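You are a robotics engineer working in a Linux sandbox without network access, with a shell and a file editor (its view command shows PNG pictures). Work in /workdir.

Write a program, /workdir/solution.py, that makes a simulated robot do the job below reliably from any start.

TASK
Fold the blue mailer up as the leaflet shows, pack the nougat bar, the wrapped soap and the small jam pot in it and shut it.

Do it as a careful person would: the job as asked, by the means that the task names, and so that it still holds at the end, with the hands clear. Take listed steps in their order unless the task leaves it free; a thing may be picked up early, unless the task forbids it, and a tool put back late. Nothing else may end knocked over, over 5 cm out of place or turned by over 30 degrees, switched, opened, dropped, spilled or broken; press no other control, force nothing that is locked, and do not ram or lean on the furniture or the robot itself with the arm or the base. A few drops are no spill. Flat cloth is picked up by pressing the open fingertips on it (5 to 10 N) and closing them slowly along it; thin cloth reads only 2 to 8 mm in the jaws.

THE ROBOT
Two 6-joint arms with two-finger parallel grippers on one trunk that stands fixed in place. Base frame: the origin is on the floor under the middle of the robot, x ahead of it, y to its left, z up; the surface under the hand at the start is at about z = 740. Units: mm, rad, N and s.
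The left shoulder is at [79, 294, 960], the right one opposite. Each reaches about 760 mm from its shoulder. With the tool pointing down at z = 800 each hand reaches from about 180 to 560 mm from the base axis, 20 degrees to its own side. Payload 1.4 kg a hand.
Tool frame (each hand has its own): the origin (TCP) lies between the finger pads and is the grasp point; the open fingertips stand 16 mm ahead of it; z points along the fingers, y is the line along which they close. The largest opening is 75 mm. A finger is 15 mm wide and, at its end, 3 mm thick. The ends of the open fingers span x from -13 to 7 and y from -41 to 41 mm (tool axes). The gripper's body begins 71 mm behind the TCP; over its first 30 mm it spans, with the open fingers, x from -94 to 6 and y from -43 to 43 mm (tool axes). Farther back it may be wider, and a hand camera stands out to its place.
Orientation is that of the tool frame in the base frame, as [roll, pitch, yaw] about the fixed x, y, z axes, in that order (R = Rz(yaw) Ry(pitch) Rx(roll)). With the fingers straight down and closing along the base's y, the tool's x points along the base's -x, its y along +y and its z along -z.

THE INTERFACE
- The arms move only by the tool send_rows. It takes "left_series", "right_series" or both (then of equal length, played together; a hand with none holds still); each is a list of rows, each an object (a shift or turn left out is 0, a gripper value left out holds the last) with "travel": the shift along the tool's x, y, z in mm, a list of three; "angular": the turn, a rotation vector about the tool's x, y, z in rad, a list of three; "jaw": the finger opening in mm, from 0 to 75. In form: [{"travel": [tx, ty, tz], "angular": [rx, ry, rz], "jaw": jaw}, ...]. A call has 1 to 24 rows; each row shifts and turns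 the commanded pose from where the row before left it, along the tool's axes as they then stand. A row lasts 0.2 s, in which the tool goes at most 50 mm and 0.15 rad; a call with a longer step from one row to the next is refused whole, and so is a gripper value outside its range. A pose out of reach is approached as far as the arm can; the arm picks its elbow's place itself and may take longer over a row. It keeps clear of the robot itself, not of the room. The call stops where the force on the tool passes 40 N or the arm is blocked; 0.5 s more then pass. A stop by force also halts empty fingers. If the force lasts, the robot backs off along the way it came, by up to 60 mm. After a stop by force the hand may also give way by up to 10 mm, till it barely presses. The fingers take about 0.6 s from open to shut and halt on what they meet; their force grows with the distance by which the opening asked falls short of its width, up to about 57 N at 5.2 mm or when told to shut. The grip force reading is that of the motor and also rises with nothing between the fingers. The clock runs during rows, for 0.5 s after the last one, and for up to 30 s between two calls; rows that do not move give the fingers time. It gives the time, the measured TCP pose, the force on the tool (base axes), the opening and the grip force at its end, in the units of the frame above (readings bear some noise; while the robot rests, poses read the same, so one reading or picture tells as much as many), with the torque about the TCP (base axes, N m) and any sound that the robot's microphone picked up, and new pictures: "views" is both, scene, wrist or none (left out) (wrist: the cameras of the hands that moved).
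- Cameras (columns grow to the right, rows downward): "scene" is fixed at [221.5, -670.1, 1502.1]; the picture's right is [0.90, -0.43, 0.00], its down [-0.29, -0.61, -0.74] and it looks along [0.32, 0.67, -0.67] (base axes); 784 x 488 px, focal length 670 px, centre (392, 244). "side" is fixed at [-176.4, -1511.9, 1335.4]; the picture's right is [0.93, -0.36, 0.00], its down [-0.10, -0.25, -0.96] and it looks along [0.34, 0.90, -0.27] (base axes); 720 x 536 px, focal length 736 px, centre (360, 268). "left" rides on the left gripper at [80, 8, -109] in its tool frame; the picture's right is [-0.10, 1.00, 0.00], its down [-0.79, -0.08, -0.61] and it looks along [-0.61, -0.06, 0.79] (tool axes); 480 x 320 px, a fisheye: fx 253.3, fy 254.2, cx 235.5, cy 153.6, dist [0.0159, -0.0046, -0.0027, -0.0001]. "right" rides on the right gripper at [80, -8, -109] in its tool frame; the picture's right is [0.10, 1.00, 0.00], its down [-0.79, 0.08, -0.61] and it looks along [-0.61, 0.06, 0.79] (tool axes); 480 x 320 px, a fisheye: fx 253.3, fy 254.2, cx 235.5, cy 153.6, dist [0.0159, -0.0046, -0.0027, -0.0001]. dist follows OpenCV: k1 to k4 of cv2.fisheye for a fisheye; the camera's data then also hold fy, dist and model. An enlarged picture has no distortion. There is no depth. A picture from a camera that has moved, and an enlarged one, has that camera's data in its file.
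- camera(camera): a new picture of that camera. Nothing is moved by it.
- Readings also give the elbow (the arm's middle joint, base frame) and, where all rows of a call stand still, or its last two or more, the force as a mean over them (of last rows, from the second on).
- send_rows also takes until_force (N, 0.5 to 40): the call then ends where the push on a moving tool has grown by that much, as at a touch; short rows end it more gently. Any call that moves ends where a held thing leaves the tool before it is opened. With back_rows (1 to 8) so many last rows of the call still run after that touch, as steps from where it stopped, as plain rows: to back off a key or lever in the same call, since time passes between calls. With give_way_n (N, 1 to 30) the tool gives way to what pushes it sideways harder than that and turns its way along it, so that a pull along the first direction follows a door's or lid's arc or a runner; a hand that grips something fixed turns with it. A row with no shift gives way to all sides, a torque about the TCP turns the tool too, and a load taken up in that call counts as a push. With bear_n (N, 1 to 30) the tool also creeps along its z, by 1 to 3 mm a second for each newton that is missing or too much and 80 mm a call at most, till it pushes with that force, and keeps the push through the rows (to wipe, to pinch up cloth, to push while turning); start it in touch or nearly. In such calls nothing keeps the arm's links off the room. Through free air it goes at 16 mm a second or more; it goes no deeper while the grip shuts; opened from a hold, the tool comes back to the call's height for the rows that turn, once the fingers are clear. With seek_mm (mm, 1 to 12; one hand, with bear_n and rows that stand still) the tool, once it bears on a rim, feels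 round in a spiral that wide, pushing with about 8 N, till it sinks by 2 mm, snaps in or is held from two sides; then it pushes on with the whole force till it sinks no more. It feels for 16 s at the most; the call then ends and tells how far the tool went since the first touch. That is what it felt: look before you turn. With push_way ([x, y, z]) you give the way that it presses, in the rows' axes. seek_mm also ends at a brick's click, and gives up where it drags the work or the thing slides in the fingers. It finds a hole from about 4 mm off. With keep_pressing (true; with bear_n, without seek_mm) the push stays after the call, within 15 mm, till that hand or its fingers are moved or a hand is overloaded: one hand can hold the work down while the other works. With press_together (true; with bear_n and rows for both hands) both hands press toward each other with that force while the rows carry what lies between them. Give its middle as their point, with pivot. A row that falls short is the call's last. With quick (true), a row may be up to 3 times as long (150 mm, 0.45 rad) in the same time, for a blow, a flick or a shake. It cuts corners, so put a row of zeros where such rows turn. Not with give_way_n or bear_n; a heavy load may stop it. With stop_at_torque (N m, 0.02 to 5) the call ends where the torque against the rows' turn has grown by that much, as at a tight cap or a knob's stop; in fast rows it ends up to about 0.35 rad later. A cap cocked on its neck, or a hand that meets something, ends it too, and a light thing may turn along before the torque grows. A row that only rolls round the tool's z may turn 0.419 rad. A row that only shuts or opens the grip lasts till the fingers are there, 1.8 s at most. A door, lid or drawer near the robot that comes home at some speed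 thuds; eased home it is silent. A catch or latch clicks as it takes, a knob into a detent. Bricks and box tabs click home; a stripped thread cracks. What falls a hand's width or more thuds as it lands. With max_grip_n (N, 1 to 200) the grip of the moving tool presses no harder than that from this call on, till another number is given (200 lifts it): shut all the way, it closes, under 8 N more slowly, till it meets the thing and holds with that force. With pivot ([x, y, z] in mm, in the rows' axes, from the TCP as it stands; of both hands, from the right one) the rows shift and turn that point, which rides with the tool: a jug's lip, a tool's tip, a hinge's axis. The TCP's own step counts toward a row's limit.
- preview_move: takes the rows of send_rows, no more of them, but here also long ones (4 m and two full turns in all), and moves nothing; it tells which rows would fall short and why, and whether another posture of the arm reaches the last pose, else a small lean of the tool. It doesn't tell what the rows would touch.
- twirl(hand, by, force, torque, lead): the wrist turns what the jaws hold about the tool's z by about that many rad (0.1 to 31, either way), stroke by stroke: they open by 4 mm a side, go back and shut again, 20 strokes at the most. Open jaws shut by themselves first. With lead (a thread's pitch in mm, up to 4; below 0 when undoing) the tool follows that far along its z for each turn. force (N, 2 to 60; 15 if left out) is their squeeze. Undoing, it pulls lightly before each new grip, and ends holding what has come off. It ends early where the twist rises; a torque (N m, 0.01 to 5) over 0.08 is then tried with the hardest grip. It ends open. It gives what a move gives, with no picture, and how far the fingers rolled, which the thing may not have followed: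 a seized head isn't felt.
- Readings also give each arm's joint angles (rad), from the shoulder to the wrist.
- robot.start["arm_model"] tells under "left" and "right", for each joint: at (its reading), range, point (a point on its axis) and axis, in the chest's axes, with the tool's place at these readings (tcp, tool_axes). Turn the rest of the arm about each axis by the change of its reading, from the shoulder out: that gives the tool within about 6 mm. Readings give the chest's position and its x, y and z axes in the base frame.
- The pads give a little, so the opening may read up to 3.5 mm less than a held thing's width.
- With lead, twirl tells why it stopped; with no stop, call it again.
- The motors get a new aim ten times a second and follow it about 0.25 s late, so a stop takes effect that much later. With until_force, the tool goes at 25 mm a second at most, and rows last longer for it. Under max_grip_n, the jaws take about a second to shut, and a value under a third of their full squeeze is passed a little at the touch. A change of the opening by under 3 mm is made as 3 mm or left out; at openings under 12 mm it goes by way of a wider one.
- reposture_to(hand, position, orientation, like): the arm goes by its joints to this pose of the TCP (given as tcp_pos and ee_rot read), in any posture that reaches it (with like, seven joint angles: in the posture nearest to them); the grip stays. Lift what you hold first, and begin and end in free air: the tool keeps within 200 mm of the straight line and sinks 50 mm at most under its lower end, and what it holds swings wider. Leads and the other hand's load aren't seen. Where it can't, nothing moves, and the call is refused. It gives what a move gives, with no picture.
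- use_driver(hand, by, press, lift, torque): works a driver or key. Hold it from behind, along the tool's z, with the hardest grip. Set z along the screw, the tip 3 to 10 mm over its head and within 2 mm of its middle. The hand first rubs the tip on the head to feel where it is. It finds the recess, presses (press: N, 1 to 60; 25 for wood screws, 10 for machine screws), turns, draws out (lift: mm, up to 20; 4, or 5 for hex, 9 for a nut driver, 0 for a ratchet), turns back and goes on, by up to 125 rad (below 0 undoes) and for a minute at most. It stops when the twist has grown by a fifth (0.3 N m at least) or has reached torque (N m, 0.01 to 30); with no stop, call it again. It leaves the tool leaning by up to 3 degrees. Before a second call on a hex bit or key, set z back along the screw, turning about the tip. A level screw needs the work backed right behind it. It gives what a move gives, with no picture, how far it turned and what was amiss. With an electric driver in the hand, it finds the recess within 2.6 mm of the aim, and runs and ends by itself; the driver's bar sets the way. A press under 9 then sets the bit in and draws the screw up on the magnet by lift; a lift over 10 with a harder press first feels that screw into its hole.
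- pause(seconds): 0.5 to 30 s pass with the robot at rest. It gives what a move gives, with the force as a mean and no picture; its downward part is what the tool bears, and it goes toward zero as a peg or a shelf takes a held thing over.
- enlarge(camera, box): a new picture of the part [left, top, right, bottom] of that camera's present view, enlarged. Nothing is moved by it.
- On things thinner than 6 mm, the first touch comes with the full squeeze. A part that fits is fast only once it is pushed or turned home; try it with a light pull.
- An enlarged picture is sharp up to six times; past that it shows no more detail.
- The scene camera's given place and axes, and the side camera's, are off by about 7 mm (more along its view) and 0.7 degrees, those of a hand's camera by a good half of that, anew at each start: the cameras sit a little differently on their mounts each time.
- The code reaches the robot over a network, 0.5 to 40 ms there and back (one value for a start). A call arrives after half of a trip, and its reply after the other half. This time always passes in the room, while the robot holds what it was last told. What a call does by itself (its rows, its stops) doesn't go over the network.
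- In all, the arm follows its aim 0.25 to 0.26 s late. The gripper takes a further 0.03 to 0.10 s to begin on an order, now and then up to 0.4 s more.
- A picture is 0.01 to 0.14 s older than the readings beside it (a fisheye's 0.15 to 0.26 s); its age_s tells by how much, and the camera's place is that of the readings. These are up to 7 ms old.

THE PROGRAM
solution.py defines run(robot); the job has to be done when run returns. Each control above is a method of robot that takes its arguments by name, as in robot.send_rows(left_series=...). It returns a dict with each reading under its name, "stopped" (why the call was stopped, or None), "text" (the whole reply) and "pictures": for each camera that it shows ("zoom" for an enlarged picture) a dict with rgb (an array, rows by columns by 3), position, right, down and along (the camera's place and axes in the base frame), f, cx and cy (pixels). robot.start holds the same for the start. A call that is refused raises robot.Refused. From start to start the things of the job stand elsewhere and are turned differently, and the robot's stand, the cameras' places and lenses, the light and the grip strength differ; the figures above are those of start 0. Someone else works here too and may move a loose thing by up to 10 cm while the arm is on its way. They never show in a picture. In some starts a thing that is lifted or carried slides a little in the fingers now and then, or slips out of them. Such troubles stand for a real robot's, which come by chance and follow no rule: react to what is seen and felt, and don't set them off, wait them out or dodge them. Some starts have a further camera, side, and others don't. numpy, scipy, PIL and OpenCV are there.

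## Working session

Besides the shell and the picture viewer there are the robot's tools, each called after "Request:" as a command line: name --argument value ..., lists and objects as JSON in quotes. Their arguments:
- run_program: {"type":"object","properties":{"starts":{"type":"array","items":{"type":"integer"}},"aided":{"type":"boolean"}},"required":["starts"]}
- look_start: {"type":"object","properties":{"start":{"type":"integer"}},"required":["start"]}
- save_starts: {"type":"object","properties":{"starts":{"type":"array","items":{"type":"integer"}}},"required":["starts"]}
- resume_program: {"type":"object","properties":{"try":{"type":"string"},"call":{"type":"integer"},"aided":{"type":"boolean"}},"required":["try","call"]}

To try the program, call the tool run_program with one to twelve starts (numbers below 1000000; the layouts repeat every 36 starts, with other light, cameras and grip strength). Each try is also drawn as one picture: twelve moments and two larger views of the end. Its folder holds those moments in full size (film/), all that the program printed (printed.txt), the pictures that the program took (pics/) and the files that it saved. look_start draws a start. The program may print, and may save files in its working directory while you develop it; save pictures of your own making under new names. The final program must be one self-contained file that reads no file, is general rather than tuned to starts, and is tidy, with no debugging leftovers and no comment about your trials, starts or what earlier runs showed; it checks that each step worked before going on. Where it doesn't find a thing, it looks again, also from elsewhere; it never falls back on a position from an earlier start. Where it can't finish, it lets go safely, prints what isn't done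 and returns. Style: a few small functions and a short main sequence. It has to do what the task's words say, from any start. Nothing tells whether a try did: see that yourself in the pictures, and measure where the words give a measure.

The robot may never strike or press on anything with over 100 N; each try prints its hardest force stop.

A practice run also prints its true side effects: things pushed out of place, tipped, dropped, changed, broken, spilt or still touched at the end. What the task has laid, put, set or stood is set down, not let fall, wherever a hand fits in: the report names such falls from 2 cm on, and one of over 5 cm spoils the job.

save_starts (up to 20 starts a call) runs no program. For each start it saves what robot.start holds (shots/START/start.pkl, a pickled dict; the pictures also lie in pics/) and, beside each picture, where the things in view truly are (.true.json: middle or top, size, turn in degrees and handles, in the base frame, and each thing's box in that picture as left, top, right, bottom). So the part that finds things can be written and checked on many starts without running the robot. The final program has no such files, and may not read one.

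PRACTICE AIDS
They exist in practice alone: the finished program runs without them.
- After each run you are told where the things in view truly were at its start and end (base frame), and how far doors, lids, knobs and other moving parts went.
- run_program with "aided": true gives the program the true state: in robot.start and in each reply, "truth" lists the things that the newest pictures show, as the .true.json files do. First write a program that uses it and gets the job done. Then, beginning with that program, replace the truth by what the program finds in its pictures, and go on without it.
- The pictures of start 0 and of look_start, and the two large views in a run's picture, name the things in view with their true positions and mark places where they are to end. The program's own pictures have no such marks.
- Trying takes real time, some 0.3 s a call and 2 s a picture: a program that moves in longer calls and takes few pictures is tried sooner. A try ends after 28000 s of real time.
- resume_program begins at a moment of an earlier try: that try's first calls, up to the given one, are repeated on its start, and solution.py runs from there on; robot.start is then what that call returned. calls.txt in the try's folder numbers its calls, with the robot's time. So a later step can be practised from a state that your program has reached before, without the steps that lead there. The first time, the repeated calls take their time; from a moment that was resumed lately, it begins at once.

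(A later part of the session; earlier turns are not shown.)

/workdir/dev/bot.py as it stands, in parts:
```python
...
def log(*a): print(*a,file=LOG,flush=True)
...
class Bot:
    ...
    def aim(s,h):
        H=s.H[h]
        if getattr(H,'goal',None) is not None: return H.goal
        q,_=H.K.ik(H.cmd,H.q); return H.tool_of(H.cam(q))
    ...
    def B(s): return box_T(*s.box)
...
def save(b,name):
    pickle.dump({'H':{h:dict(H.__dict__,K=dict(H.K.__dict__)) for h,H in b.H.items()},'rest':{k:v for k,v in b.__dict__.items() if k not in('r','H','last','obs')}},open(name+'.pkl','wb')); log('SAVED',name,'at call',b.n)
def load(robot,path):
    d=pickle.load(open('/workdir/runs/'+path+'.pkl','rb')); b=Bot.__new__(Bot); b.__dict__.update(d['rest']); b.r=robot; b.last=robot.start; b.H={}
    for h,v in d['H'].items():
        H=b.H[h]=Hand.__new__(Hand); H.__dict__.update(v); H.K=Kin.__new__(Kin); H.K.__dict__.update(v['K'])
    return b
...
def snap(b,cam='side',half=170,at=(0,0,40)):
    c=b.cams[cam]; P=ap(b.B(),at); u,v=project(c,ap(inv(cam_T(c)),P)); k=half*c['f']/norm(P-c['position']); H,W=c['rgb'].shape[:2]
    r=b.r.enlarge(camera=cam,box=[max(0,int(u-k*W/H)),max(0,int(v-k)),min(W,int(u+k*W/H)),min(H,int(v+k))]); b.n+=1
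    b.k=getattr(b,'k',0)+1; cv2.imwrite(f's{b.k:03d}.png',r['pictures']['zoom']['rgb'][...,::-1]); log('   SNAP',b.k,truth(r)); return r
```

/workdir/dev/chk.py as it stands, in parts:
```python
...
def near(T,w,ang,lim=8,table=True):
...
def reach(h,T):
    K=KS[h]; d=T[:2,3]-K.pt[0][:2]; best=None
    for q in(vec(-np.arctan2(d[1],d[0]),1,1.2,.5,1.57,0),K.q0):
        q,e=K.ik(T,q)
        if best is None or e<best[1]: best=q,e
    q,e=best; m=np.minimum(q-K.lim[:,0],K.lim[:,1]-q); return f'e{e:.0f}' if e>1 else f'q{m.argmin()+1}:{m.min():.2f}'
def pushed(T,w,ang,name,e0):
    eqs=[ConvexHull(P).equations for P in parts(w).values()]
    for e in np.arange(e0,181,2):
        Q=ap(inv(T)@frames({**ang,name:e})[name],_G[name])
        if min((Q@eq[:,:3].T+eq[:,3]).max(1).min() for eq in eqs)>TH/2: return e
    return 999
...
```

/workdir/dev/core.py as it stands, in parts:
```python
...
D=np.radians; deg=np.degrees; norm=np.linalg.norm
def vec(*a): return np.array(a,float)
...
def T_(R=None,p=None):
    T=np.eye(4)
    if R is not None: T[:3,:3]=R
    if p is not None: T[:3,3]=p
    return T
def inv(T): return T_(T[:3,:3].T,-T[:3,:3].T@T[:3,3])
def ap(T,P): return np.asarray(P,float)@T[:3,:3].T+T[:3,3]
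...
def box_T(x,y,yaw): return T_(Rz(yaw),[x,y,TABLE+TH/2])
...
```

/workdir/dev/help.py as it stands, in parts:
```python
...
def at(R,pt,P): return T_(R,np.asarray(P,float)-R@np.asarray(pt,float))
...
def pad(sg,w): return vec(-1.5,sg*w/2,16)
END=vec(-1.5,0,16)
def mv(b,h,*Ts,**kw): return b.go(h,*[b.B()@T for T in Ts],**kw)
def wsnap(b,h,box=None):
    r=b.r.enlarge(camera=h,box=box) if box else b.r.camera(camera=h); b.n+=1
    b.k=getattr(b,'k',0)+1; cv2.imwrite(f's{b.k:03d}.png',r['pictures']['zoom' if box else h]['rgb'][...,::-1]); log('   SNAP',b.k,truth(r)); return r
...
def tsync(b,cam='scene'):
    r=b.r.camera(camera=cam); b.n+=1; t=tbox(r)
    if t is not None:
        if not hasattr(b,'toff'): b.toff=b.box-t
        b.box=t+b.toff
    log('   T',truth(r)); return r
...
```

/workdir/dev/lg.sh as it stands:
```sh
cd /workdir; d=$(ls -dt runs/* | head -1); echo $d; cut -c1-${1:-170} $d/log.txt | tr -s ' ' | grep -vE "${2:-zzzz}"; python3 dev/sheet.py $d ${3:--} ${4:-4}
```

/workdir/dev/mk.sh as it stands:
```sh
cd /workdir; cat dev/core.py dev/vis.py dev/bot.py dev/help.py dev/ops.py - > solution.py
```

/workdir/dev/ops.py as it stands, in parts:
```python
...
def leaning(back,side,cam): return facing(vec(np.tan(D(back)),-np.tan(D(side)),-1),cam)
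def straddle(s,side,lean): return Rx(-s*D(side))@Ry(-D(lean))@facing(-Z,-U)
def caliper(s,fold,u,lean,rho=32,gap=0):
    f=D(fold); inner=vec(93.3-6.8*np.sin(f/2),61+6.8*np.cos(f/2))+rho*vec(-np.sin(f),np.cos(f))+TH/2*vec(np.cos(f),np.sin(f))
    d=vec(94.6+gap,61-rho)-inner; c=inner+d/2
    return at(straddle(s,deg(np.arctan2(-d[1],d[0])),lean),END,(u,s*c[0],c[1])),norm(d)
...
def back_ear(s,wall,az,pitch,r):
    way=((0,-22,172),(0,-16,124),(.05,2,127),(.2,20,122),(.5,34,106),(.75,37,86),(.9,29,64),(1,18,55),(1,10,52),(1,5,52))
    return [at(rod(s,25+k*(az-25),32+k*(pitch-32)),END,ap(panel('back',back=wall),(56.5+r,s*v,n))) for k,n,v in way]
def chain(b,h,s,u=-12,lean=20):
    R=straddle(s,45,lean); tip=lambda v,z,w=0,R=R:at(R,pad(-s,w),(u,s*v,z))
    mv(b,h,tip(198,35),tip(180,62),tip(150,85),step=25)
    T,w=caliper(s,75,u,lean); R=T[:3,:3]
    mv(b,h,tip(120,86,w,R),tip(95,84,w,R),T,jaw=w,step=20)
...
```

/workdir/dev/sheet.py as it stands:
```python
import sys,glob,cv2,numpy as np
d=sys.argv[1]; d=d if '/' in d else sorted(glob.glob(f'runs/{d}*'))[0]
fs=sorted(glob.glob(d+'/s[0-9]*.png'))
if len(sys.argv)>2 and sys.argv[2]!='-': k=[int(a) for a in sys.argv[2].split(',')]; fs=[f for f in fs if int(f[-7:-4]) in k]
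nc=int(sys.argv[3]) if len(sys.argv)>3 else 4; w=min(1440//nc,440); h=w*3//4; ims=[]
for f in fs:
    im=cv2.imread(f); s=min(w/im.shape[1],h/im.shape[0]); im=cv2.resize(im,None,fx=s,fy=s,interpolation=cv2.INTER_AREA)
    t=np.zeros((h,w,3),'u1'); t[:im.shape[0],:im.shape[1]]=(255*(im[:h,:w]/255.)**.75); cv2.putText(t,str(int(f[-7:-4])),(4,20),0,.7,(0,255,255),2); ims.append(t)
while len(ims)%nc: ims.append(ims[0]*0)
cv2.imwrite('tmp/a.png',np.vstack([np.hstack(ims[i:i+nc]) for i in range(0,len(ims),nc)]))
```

Request:
resume_program --try "033_start1" --call 132 --aided true

```text
start 1: the program ran to its end; ended at 236 s after 34 calls; force stops 1, the hardest at 52 N; side effects: gift mailer left front ear is still touched; gift mailer left back ear is still touched; gift mailer right inner is still touched; picture: runs/035_start1/film.png
truly, at the start (base frame, mm): blue mailer middle [357.0, -116.0, 741.0], turned -90.0 degrees; nougat bar middle [606.0, 113.0, 748.0], turned 103.0 degrees; blue mailer inside top [361.0, -116.0, 743.0], turned -90.0 degrees; wrapped soap middle [484.0, 109.0, 750.0], turned -23.0 degrees; small jam pot middle [332.0, 160.0, 755.0], turned -97.0 degrees; blue mailer front wall middle [270.0, -116.0, 741.0], turned to 0.0 degrees (shut 90.0, open 0.0); blue mailer right front ear middle [271.0, -231.0, 741.0], turned to -0.0 degrees (shut 90.0, open 0.0); blue mailer right outer wall middle [356.0, -240.0, 741.0], turned to -0.0 degrees (shut 90.0, open 0.0); blue mailer left front ear middle [272.0, -1.0, 741.0], turned to -0.0 degrees (shut 90.0, open 0.0); blue mailer back wall middle [444.0, -117.0, 741.0], turned to -0.0 degrees (shut 90.0, open 0.0); blue mailer left outer wall middle [358.0, 8.0,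 741.0], turned to -0.0 degrees (shut 90.0, open 0.0); blue mailer right wall top middle [356.0, -274.0, 741.0], turned to 0.0 degrees (shut 90.0, open 0.0); blue mailer right back ear middle [442.0, -232.0, 741.0], turned to 0.0 degrees (shut 90.0, open 0.0); blue mailer left wall top middle [358.0, 42.0, 741.0], turned to 0.0 degrees (shut 90.0, open 0.0); blue mailer right inner wall middle [356.0, -307.0, 741.0], turned to 0.0 degrees (shut 90.0, open 0.0); blue mailer left back ear middle [443.0, -2.0, 741.0], turned to 0.0 degrees (shut 90.0, open 0.0)
truly, at the end (base frame, mm): blue mailer middle [418.0, -224.0, 741.0], turned -105.0 degrees; nougat bar middle [606.0, 113.0, 748.0], turned 103.0 degrees; blue mailer inside top [421.0, -225.0, 743.0], turned -105.0 degrees; wrapped soap middle [482.0, 110.0, 750.0], turned -23.0 degrees; small jam pot middle [332.0, 160.0, 755.0], turned -97.0 degrees; blue mailer right wall top middle [388.0, -336.0, 801.0], turned to 34.9 degrees (shut 90.0, open 0.0); blue mailer right outer wall middle [391.0, -326.0, 770.0], turned to 67.4 degrees (shut 90.0, open 0.0); blue mailer left back ear middle [473.0, -160.0, 772.0], turned to 123.1 degrees (shut 90.0, open 0.0); blue mailer left front ear middle [388.0, -134.0, 778.0], turned to 114.1 degrees (shut 90.0, open 0.0); blue mailer right front ear middle [346.0, -299.0, 779.0], turned to 88.8 degrees (shut 90.0, open 0.0); blue mailer right inner wall middle [390.0, -328.0, 834.0], turned to 2.1 degrees (shut 90.0, open 0.0); blue mailer back wall middle [474.0, -239.0, 772.0], turned to 87.3 degrees (shut 90.0, open 0.0); blue mailer right back ear middle [426.0, -321.0, 772.0], turned to 87.2 degrees (shut 90.0, open 0.0); blue mailer front wall middle [348.0,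 -206.0, 767.0], turned to 58.7 degrees (shut 90.0, open 0.0); blue mailer left outer wall middle [449.0, -105.0, 745.0], turned to 6.5 degrees (shut 90.0, open 0.0); blue mailer lid middle [480.0, -241.0, 857.0], turned to -2.2 degrees (shut 90.0, open 0.0)
truly, parts that move: blue mailer front wall turns from 90 (shut) to 0 (open) degrees: 0 at the start, 0 to 92.5 on the way, 58.7 at the end; blue mailer right front ear turns from 90 (shut) to 0 (open) degrees: -0 at the start, -3.3 to 172 on the way, 88.8 at the end; blue mailer right outer wall turns from 90 (shut) to 0 (open) degrees: -0 at the start, -0 to 90.6 on the way, 67.4 at the end; blue mailer left front ear turns from 90 (shut) to 0 (open) degrees: -0 at the start, -0 to 126 on the way, 114.1 at the end; blue mailer back wall turns from 90 (shut) to 0 (open) degrees: -0 at the start, -0 to 92.4 on the way, 87.3 at the end; blue mailer left outer wall turns from 90 (shut) to 0 (open) degrees: -0 at the start, -0 to 21.1 on the way, 6.5 at the end; blue mailer right wall top turns from 90 (shut) to 0 (open) degrees: 0 at the start, 0 to 59.3 on the way, 34.9 at the end; blue mailer right back ear turns from 90 (shut) to 0 (open) degrees: 0 at the start, 0 to 170.2 on the way, 87.2 at the end
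```

```bash
cd /workdir; sed -i "s/lfe=[0-9]* //" /dev/null 2>/dev/null; sh dev/lg.sh 230 ' [lr] .*zzz' - 4 | sed -E 's/ (lfe|low|lwt|liw|l)=-?[0-9]+//g; s/blue m//' | grep -v SNAP
```

```text
runs/035_start1
 T lbe=93 fw=90 bw=92 rfe=-3 [396.0, -278.0, 741.0] yaw-101.0 tilt0
134 r 198.4 to [ 70.6 -123.4 31.5] err [ 0. -0.6 -1.7] F [ 4.1 -6.1 -5. ] w 0.0 | rbe=3 lbe=93 row=1 fw=90 [396.0, -278.0, 742.0] yaw-101.0 tilt0
135 r 201.8 to [ 50.7 -50.5 31.2] err [-3. -0.1 -2.7] F [-3.1 -1.3 1.5] w 0.0 | rbe=170 lbe=93 bw=92 row=1 fw=90 [396.0, -278.0, 742.0] yaw-101.0 tilt0
138 r 208.8 to [ -76.5 -110.6 35.8] err [ 0.9 0.7 -0.5] F [-0.5 -1.3 2. ] w 0.0 | rfe=-3 lbe=93 row=1 fw=90 bw=92 rbe=87 [396.0, -278.0, 741.0] yaw-101.0 tilt0
139 r 211.8 to [-47.6 -38.7 35.8] err [10.7 -6.6 0.8] F [ 4.4 -2.6 0.9] w 0.0 | rfe=172 lbe=95 fw=92 rbe=87 bw=92 [401.0, -271.0, 741.0] yaw-103.0 tilt0
141 r 213.0 to [-26.5 -71.8 105.8] err [-1.6 -2. -3.2] F [ 0.3 1.4 -2.6] w 0.0 | lbe=95 rfe=90 fw=92 bw=92 rbe=87 [401.0, -271.0, 741.0] yaw-103.0 tilt0
 T lbe=95 rfe=90 fw=92 bw=92 rbe=87 [401.0, -271.0, 741.0] yaw-103.0 tilt0
SAVED ears at call 142
143 r 217.9 to [ -13.4 -239.6 8.9] err [-0.3 -0.1 -1. ] F [-3.4 3.5 2. ] w 0.0 | lbe=95 fw=92 bw=92 [401.0, -271.0, 741.0] yaw-103.0 tilt0
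144 l 220.0 to [-2.8 80.1 48.8] err [ 0.4 -1.8 -8.7] F [-1.6 -2.2 16.6] w 0.0 | lbe=94 fw=92 bw=92 [401.0, -271.0, 750.0] yaw-103.0 tilt6
146 l 221.0 to [-2.8 84.1 48.8] err [ 0.1 -1.8 -8.9] F [-0.2 -2.6 16.1] w 0.0 | lbe=94 fw=91 bw=92 [401.0, -270.0, 758.0] yaw-103.0 tilt10
148 l 222.2 to [-2.8 88.1 48.8] err [ 0.2 -1.1 -9. ] F [ 0.5 -2.1 14.6] w 0.0 | lbe=93 fw=90 bw=92 [401.0, -268.0, 766.0] yaw-103.0 tilt15
150 l 223.4 to [-2.8 92.1 48.8] err [ 0.2 -0.8 -9.2] F [-0.1 -0.6 15.3] w 0.0 | lbe=92 fw=88 bw=92 [402.0, -265.0, 774.0] yaw-103.0 tilt20
152 r 224.6 to [ -13.4 -204.6 8.9] err [-0.5 -0.7 -3.7] F [ 1.6 -3.6 -0.9] w 0.0 | lbe=92 fw=88 bw=92 [402.0, -265.0, 775.0] yaw-103.0 tilt21
153 l 226.2 to [-2.8 74.1 48.8] err [-1.6 0.6 -7.6] F [ 1.4 0.2 15.6] w 0.0 | lbe=95 rwt=1 row=2 fw=89 bw=92 [401.0, -271.0, 751.0] yaw-103.0 tilt6
155 r 228.0 to [ -13.4 -149.6 85.9] err [ 0.8 -3. -4.5] F [ 2.9 -4.4 -2. ] w 0.0 | riw=8 rwt=10 lbe=95 row=38 rfe=89 rbe=87 fw=89 [401.0, -271.0, 751.0] yaw-103.0 tilt6
156 r 229.7 to [-13.4 -76.2 53.4] err [ 3. -7.2 -6.2] F [ 1.7 -9.6 -2.8] w 59.0 | rwt=5 lbe=126 row=90 rfe=91 riw=1 rbe=91 fw=92 bw=92 [410.0, -241.0, 741.0] yaw-104.0 tilt0
SAVED roll at call 157
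158 r 231.6 to [-13.4 -76.6 40. ] err [ 5.7 6.7 11.7] F [ -3.5 -13.8 20.7] w 41.0 | rwt=59 row=91 rfe=91 lbe=127 rbe=95 fw=92 bw=92 rlw=-2 [414.0, -234.0, 741.0] yaw-103.0 tilt0
 TEXT ['stops so far: 1, the hardest at 52 N', 'stopped in row 4 (right hand): the force on the tool passed its limit at 52 N (the readings are from after the stop); the commanded pose is now the measured one']
160 r 232.9 to [-13.4 -82. 33.1] err [ 4.6 20.8 24.6] F [-3. -0.5 8.9] w 30.5 stopped in row 4 (right hand): the force on the tool passed its limit at 52 N (the readings are from after the stop); the commanded pose is now the 
 TEXT ['stops so far: 1, the hardest at 52 N']
162 r 234.7 to [-13.4 -89.9 29.7] err [-1.8 -7.4 -4.3] F [-2.5 -1.9 0.4] w 8.9 | rwt=34 row=66 lbe=123 rfe=89 riw=2 bw=87 rbe=87 fw=59 [418.0, -224.0, 741.0] yaw-105.0 tilt0
 TEXT ['stops so far: 1, the hardest at 52 N']
164 r 236.0 to [-13.4 -89.9 28.2] err [-2.3 -7. -4.6] F [ 0.7 -0.9 1.7] w 0.0 | rwt=35 row=67 lbe=123 rfe=89 riw=2 bw=87 rbe=87 fw=59 [418.0, -224.0, 741.0] yaw-105.0 tilt0
SAVED click at call 166
```

View /workdir/tmp/a.png

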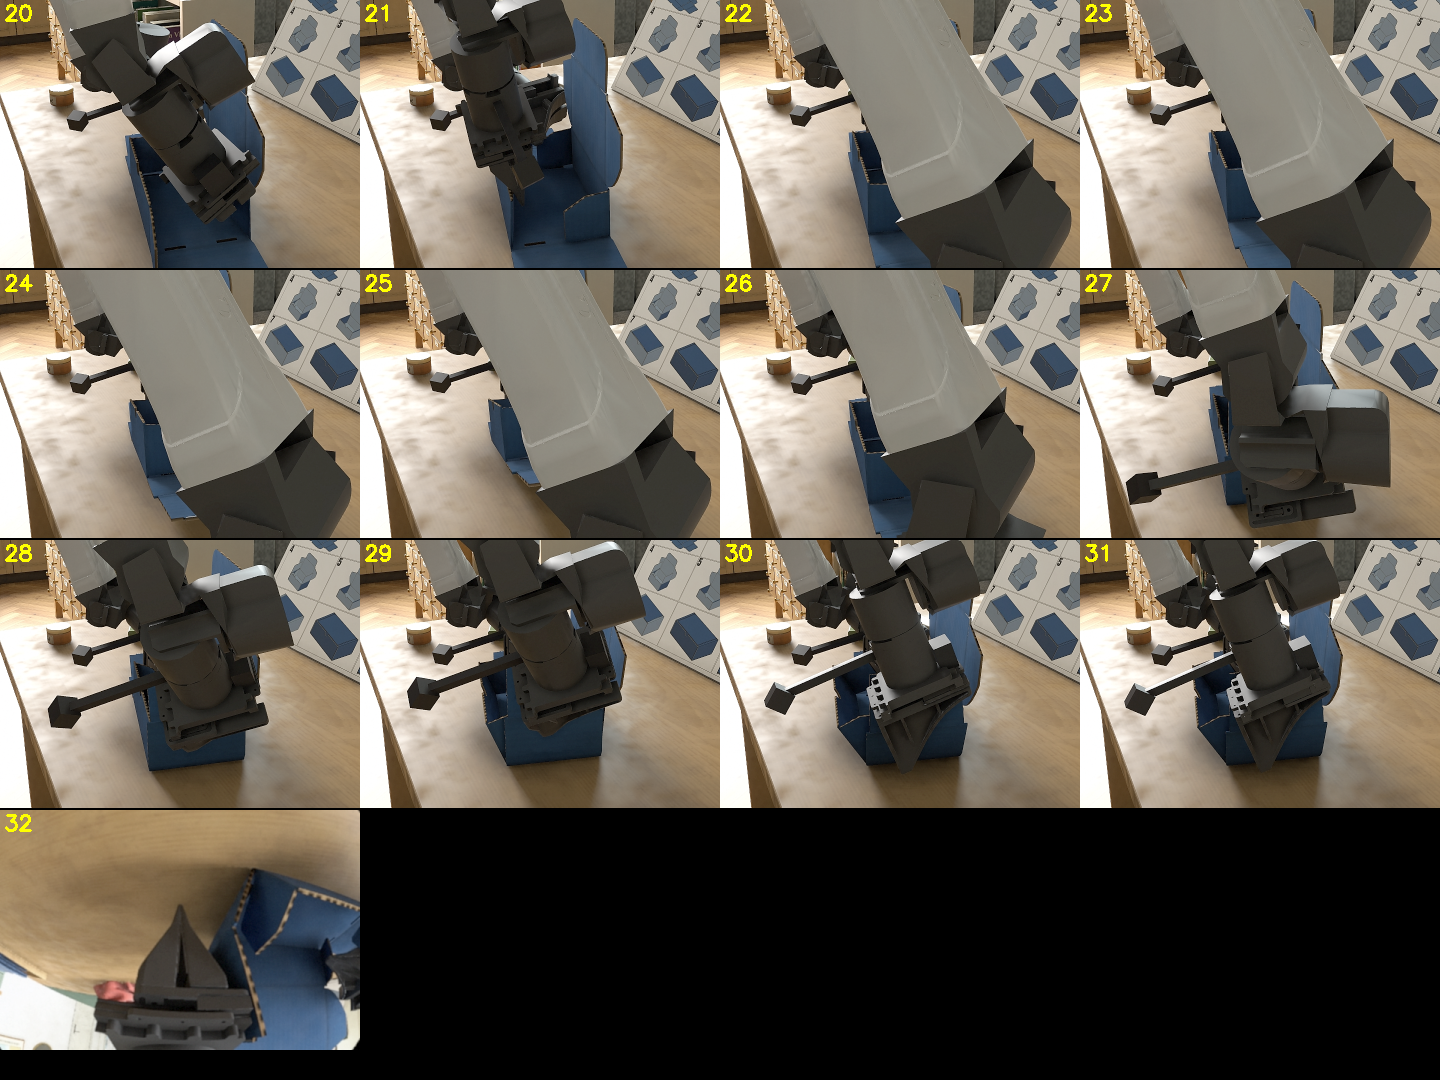

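```bash
cd /workdir
python3 - <<'E'
s=open('dev/ops.py').read()
a=s.index('def caliper'); b=s.index('def rod'); s=s[:a]+s[b:]
s=s[:s.index('def chain')]
s+='''def caliper(s,fold,u,lean,low=32):
    f=D(fold); rho=np.interp(fold,(90,165),(45,61-low)); inner=vec(93.3-6.8*np.sin(f/2),61+6.8*np.cos(f/2))+rho*vec(-np.sin(f),np.cos(f))+TH/2*vec(np.cos(f),np.sin(f))
    d=vec(94.6,low)-inner; c=inner+d/2
    return at(straddle(s,deg(np.arctan2(-d[1],d[0])),lean),END,(u,s*c[0],c[1])),norm(d)
def raise_side(s,u,lean):
    T,w=caliper(s,70,u,lean); way=((198,35,0),(180,62,0),(152,88,0),(120,98,w/2),(95,106,w),(72,105,w),(56,94,w))
    return [at(T[:3,:3],pad(-s,k),(u,s*v,z)) for v,z,k in way]+[T],[k for _,_,k in way]+[w]
def front_ear(s,side,r=32):
    R=leaning(0,s*side,s*V); rear=np.sign(R[0,1]); way=((-74,125,44),(-50,127,44),(-33,120,44),(-21,104,44),(-19,85,44),(-26,68,38),(-38,58,24),(-50,56,10))
    return [at(R,pad(rear,w),(u,s*v,r)) for u,v,w in way],[w for *_,w in way]
'''
open('dev/ops.py','w').write(s)
E
python3 - <<'E'
exec(open('/workdir/dev/chk.py').read())
for s,side in((-1,20),(1,40)):
  e=0; n='fear'+'RL'[s>0]
  for T,w in zip(*front_ear(s,side)):
    A=dict(front=90,back=90,bearL=88,bearR=88); e=pushed(T,w,A,n,e); print('  ',ap(T,END),e,{k:v for k,v in near(T,w,dict(A,**{n:e}),7).items()},reach('left' if s>0 else 'right',box_T(395,-280,D(-12))@T))
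E
cat > dev/lg.sh <<'E'
cd /workdir; d=$(ls -dt runs/* | head -1); echo $d; tr -s ' ' < $d/log.txt | sed -E "s/ [a-z]+=-?[0-3]\b//g; s/blue m//; s/\.0([], ])/\1/g; s/ stopped in row.*\|/ STOP |/; s/\[ /[/g" | cut -c1-${1:-190} | grep -vE "${2:-SNAP}"; python3 dev/sheet.py $d ${3:--} ${4:-4}
E
sh dev/mk.sh <<'E'
def run(robot):
    b=load(robot,'033_start1/notch'); tsync(b); h='right'; s=-1; N=inv(b.B())@b.aim('left'); L=lambda d:T_(None,[0,d,0])@N
    mv(b,'left',L(-12),push=-22*Z,step=4)
    P=back_ear(s,91,80,56,30)
    mv(b,h,T_(None,[-30,-40,90])@P[0],P[0],P[1],jaw=0)
    mv(b,h,*P[2:],step=20)
    F,W=front_ear(s,20)
    mv(b,h,P[-4],T_(None,[-10,0,60])@P[-4],T_(None,[0,-10,50])@F[0],F[0],jaw=[0,0,44,44])
    mv(b,h,*F[1:],jaw=W[1:],step=20); mv(b,h,T_(None,[0,0,.6])@F[-1],T_(None,[0,0,1.2])@F[-1],T_(None,[0,0,1.8])@F[-1],jaw=0,max_grip_n=20); snap(b)
    mv(b,h,F[-2],F[-3],F[-4],T_(None,[0,0,60])@F[-4],jaw=44,max_grip_n=200); tsync(b); save(b,'ears')
    u=-12; lean=20; P,W=raise_side(s,u,lean); tip=lambda v,z:at(P[0][:3,:3],END,(u,s*v,z))
    mv(b,h,tip(200,130),tip(240,60),tip(240,9),jaw=0)
    mv(b,'left',L(8),push=-18*Z,step=4)
    mv(b,h,tip(205,9),step=20); mv(b,'left',L(-14),push=-24*Z,step=5)
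    mv(b,h,*P[:5],jaw=W[:5],step=25); mv(b,h,*P[5:],jaw=W[5:],step=15); snap(b); save(b,'roll')
    for fs in((90,105,120),(135,150),(165,180)):
        Ts,ws=zip(*[caliper(s,f,u,lean) for f in fs]); mv(b,h,*Ts,jaw=ws); snap(b)
    mv(b,h,T_(None,[0,0,-1.5])@Ts[-1],jaw=0); snap(b); wsnap(b,h); save(b,'click')
E
```

```text
   [ -96. -125.   32.] 0 {} q6:0.22
   [ -72. -127.   32.] 0 {'f-:fearR': 5} q6:0.24
   [ -55. -120.   32.] 0 {} q6:0.28
   [ -43. -104.   32.] 0 {} q6:0.35
   [-41. -85.  32.] 0 {'f+:front': 5, 'f+:fearR': 5} q6:0.42
   [-45. -68.  32.] 0 {'f+:front': 6, 'f+:fearR': 6} q6:0.48
   [-50. -58.  32.] 0 {'f+:front': 4} q6:0.52
   [-55. -56.  32.] 0 {'f+:front': 2, 'f-:front': 5} q6:0.53
   [-96. 125.  32.] 0 {} q5:1.02
   [-72. 127.  32.] 0 {'f+:fearL': 5} q5:1.00
   [-55. 120.  32.] 0 {} q5:0.99
   [-43. 104.  32.] 0 {} q5:1.00
   [-41.  85.  32.] 0 {'f-:front': 5, 'f-:fearL': 5, 'g-:fearL': 5} q2:1.00
   [-45.  68.  32.] 0 {'f-:front': 6, 'f-:fearL': 6, 'g-:fearL': 6} q2:0.96
   [-50.  58.  32.] 0 {'f-:front': 4, 'f-:fearL': 4, 'g-:front': 4, 'g-:fearL': 4} q2:0.95
   [-55.  56.  32.] 0 {'f+:front': 5, 'f+:fearL': 5, 'g+:front': 5, 'g+:fearL': 5, 'f-:front': 2, 'f-:fearL': 2, 'g-:front': 2, 'g-:fearL': 2} q2:0.97
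```

Request:
resume_program --try "033_start1" --call 132 --aided true

```text
start 1: the program ran to its end; ended at 236 s after 27 calls; force stops 1, the hardest at 40 N; side effects: gift mailer left inner is still touched; picture: runs/036_start1/film.png
truly, at the start (base frame, mm): blue mailer middle [357.0, -116.0, 741.0], turned -90.0 degrees; nougat bar middle [606.0, 113.0, 748.0], turned 103.0 degrees; blue mailer inside top [361.0, -116.0, 743.0], turned -90.0 degrees; wrapped soap middle [484.0, 109.0, 750.0], turned -23.0 degrees; small jam pot middle [332.0, 160.0, 755.0], turned -97.0 degrees; blue mailer front wall middle [270.0, -116.0, 741.0], turned to 0.0 degrees (shut 90.0, open 0.0); blue mailer right front ear middle [271.0, -231.0, 741.0], turned to -0.0 degrees (shut 90.0, open 0.0); blue mailer right outer wall middle [356.0, -240.0, 741.0], turned to -0.0 degrees (shut 90.0, open 0.0); blue mailer left front ear middle [272.0, -1.0, 741.0], turned to -0.0 degrees (shut 90.0, open 0.0); blue mailer back wall middle [444.0, -117.0, 741.0], turned to -0.0 degrees (shut 90.0, open 0.0); blue mailer left outer wall middle [358.0, 8.0, 741.0], turned to -0.0 degrees (shut 90.0, open 0.0); blue mailer right wall top middle [356.0, -274.0, 741.0], turned to 0.0 degrees (shut 90.0, open 0.0); blue mailer right back ear middle [442.0, -232.0, 741.0], turned to 0.0 degrees (shut 90.0, open 0.0); blue mailer left wall top middle [358.0, 42.0, 741.0], turned to 0.0 degrees (shut 90.0, open 0.0); blue mailer right inner wall middle [356.0, -307.0, 741.0], turned to 0.0 degrees (shut 90.0, open 0.0); blue mailer left back ear middle [443.0, -2.0, 741.0], turned to 0.0 degrees (shut 90.0, open 0.0)
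truly, at the end (base frame, mm): blue mailer middle [408.0, -250.0, 742.0], turned -100.0 degrees; nougat bar middle [606.0, 113.0, 748.0], turned 103.0 degrees; blue mailer inside top [412.0, -251.0, 743.0], turned -100.0 degrees; wrapped soap middle [482.0, 110.0, 750.0], turned -23.0 degrees; small jam pot middle [332.0, 160.0, 755.0], turned -97.0 degrees; blue mailer right front ear middle [328.0, -343.0, 777.0], turned to 55.2 degrees (shut 90.0, open 0.0); blue mailer left outer wall middle [429.0, -128.0, 742.0], turned to 0.0 degrees (shut 90.0, open 0.0); blue mailer left back ear middle [466.0, -167.0, 778.0], turned to 85.8 degrees (shut 90.0, open 0.0); blue mailer left front ear middle [364.0, -145.0, 779.0], turned to 73.8 degrees (shut 90.0, open 0.0); blue mailer right outer wall middle [387.0, -373.0, 742.0], turned to 0.0 degrees (shut 90.0, open 0.0); blue mailer left wall top middle [435.0, -95.0, 742.0], turned to -0.4 degrees (shut 90.0, open 0.0); blue mailer right back ear middle [436.0, -353.0, 777.0], turned to 74.3 degrees (shut 90.0, open 0.0); blue mailer right wall top middle [382.0, -406.0, 742.0], turned to 0.2 degrees (shut 90.0, open 0.0); blue mailer front wall middle [331.0, -237.0, 763.0], turned to 44.0 degrees (shut 90.0, open 0.0); blue mailer left inner wall middle [440.0, -62.0, 742.0], turned to 0.4 degrees (shut 90.0, open 0.0); blue mailer back wall middle [475.0, -262.0, 770.0], turned to 69.2 degrees (shut 90.0, open 0.0)
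truly, parts that move: blue mailer front wall turns from 90 (shut) to 0 (open) degrees: 0 at the start, 0 to 92.7 on the way, 44 at the end; blue mailer right front ear turns from 90 (shut) to 0 (open) degrees: -0 at the start, -3.3 to 122.3 on the way, 55.2 at the end; blue mailer right outer wall turns from 90 (shut) to 0 (open) degrees: -0 at the start, -0 to 0.8 on the way, 0 at the end; blue mailer left front ear turns from 90 (shut) to 0 (open) degrees: -0 at the start, -0 to 120.6 on the way, 73.8 at the end; blue mailer back wall turns from 90 (shut) to 0 (open) degrees: -0 at the start, -0 to 92.6 on the way, 69.2 at the end; blue mailer left outer wall turns from 90 (shut) to 0 (open) degrees: -0 at the start, -0 to 0.6 on the way, 0 at the end; blue mailer right wall top turns from 90 (shut) to 0 (open) degrees: 0 at the start, 0 to 0.3 on the way, 0.2 at the end; blue mailer right back ear turns from 90 (shut) to 0 (open) degrees: 0 at the start, 0 to 147.3 on the way, 74.3 at the end
```

```bash
cd /workdir; sh dev/lg.sh
```

```text
runs/036_start1
 T lfe=86 lbe=93 fw=90 bw=92 [396, -278, 741] yaw-101 tilt0
134 l 194.6 to [-2.8 62.1 48.8] err [-2.4 2.9 -11. ] F [-0.9 5.9 21.6] w 0 | lfe=94 lbe=102 fw=90 bw=92 [396, -278, 741] yaw-101 tilt0
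135 r 199.6 to [70.6 -123.4 31.5] err [0.3 -1. -3.2] F [3.5 -4.7 -2.6] w 0 | lfe=94 lbe=103 fw=91 [396, -278, 741] yaw-101 tilt0
136 r 203 to [50.7 -50.5 31.2] err [-3.1 -2.8 -4.2] F [-3. -0.5 1.5] w 0 | rbe=147 lbe=130 lfe=113 bw=92 fw=93 [402, -262, 741] yaw-98 tilt0
138 r 210.4 to [-96. -126.4 32.7] err [0.1 -0.5 -1.9] F [-1.2 -1.4 2.2] w 44.2 | lbe=130 lfe=114 bw=93 fw=93 [402, -262, 741] yaw-98 tilt0
 TEXT ['stops so far: 1, the hardest at 40 N', 'stopped in row 9 (left hand): the force on the tool passed its limit at 40 N (the readings are from after the stop); the commanded pose is now
139 r 212.7 to [-55. -57.4 32.7] err [14.3 -29. -1. ] F [-2.7 -0.9 0.1] w 10.1 STOP | rfe=68 lfe=121 lbe=129 fw=81 bw=76 rbe=75 [403, -241, 741] yaw-99 tilt0
 TEXT ['stops so far: 1, the hardest at 40 N']
140 r 213.9 to [-55. -57.4 34.5] err [0.9 -2.6 -0.7] F [3.7 -2.1 -2.4] w 0 | rfe=122 lbe=130 lfe=113 bw=76 fw=64 rbe=74 [403, -241, 743] yaw-99 tilt1
 TEXT ['stops so far: 1, the hardest at 40 N']
142 r 215.5 to [-41. -86.4 92.7] err [-1.9 -1. -1.3] F [-0.4 0.4 -1.9] w 44.4 | lbe=130 lfe=90 rfe=62 bw=74 fw=48 rbe=74 [402, -241, 741] yaw-100 tilt0
 T lbe=130 lfe=90 rfe=62 bw=74 fw=48 rbe=74 [402, -241, 741] yaw-100 tilt0
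SAVED ears at call 143
 TEXT ['stops so far: 1, the hardest at 40 N']
144 r 220.1 to [-13.4 -239.6 9.9] err [0.7 4. -1.1] F [-3.8 3.2 2.5] w 0 | lbe=130 lfe=90 bw=74 fw=48 [402, -241, 741] yaw-100 tilt0
 TEXT ['stops so far: 1, the hardest at 40 N']
145 l 223.7 to [-2.8 82.1 48.8] err [5.3 0.7 -16.7] F [2.3 -0.9 -1.9] w 0 | lbe=86 lfe=74 fw=44 bw=69 [409, -238, 741] yaw-100 tilt0
 TEXT ['stops so far: 1, the hardest at 40 N']
146 r 224.7 to [-13.4 -204.6 9.9] err [-0.5 2.5 -2.1] F [1.5 -3.1 -2.8] w 0 | lbe=86 lfe=74 fw=44 bw=69 rfe=62 [410, -236, 742] yaw-100 tilt0
 TEXT ['stops so far: 1, the hardest at 40 N']
147 l 226.2 to [-2.8 60.1 48.8] err [2.9 5. -24.2] F [0.2 1.7 3.8] w 0 | lbe=86 lfe=74 rfe=62 fw=44 bw=69 [409, -250, 742] yaw-100 tilt0
 TEXT ['stops so far: 1, the hardest at 40 N']
148 r 228.9 to [-13.4 -118.2 81.3] err [-0.8 1.9 -0.2] F [0.2 -0.3 -1.4] w 69.6 | lbe=86 lfe=74 rfe=62 rbe=74 fw=44 bw=69 [409, -250, 742] yaw-100 tilt0
 TEXT ['stops so far: 1, the hardest at 40 N']
149 r 230.4 to [-13.4 -70.7 58.5] err [1.5 1.4 1.3] F [-1.2 -1. 2.2] w 69.6 | lbe=86 lfe=74 rfe=55 rbe=74 fw=44 bw=69 [408, -250, 742] yaw-100 tilt0
SAVED roll at call 150
 TEXT ['stops so far: 1, the hardest at 40 N']
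151 r 232.3 to [-13.4 -73.8 39.9] err [-0.6 2.7 0.7] F [1.1 -0.9 -2.4] w 43.7 | lbe=86 rfe=55 lfe=74 rbe=74 fw=44 bw=69 [408, -250, 742] yaw-100 tilt0
 TEXT ['stops so far: 1, the hardest at 40 N']
153 r 233.8 to [-13.4 -82. 34.5] err [-0.6 2.3 0.7] F [-0.6 0.4 -1.2] w 25.7 | rfe=55 lbe=86 lfe=74 rbe=74 fw=44 bw=69 [408, -250, 742] yaw-100 tilt0
 TEXT ['stops so far: 1, the hardest at 40 N']
155 r 235 to [-13.4 -89.9 32.7] err [0.2 2.5 1.1] F [-4. -2.6 0.9] w 9.4 | rfe=55 lbe=86 lfe=74 rbe=74 fw=44 bw=69 [408, -250, 742] yaw-100 tilt0
 TEXT ['stops so far: 1, the hardest at 40 N']
157 r 235.8 to [-13.4 -89.9 31.2] err [-0.7 2.5 1.4] F [-0.4 0.1 1.4] w 0 | rfe=55 lbe=86 lfe=74 rbe=74 fw=44 bw=69 [408, -250, 742] yaw-100 tilt0
SAVED click at call 159
```

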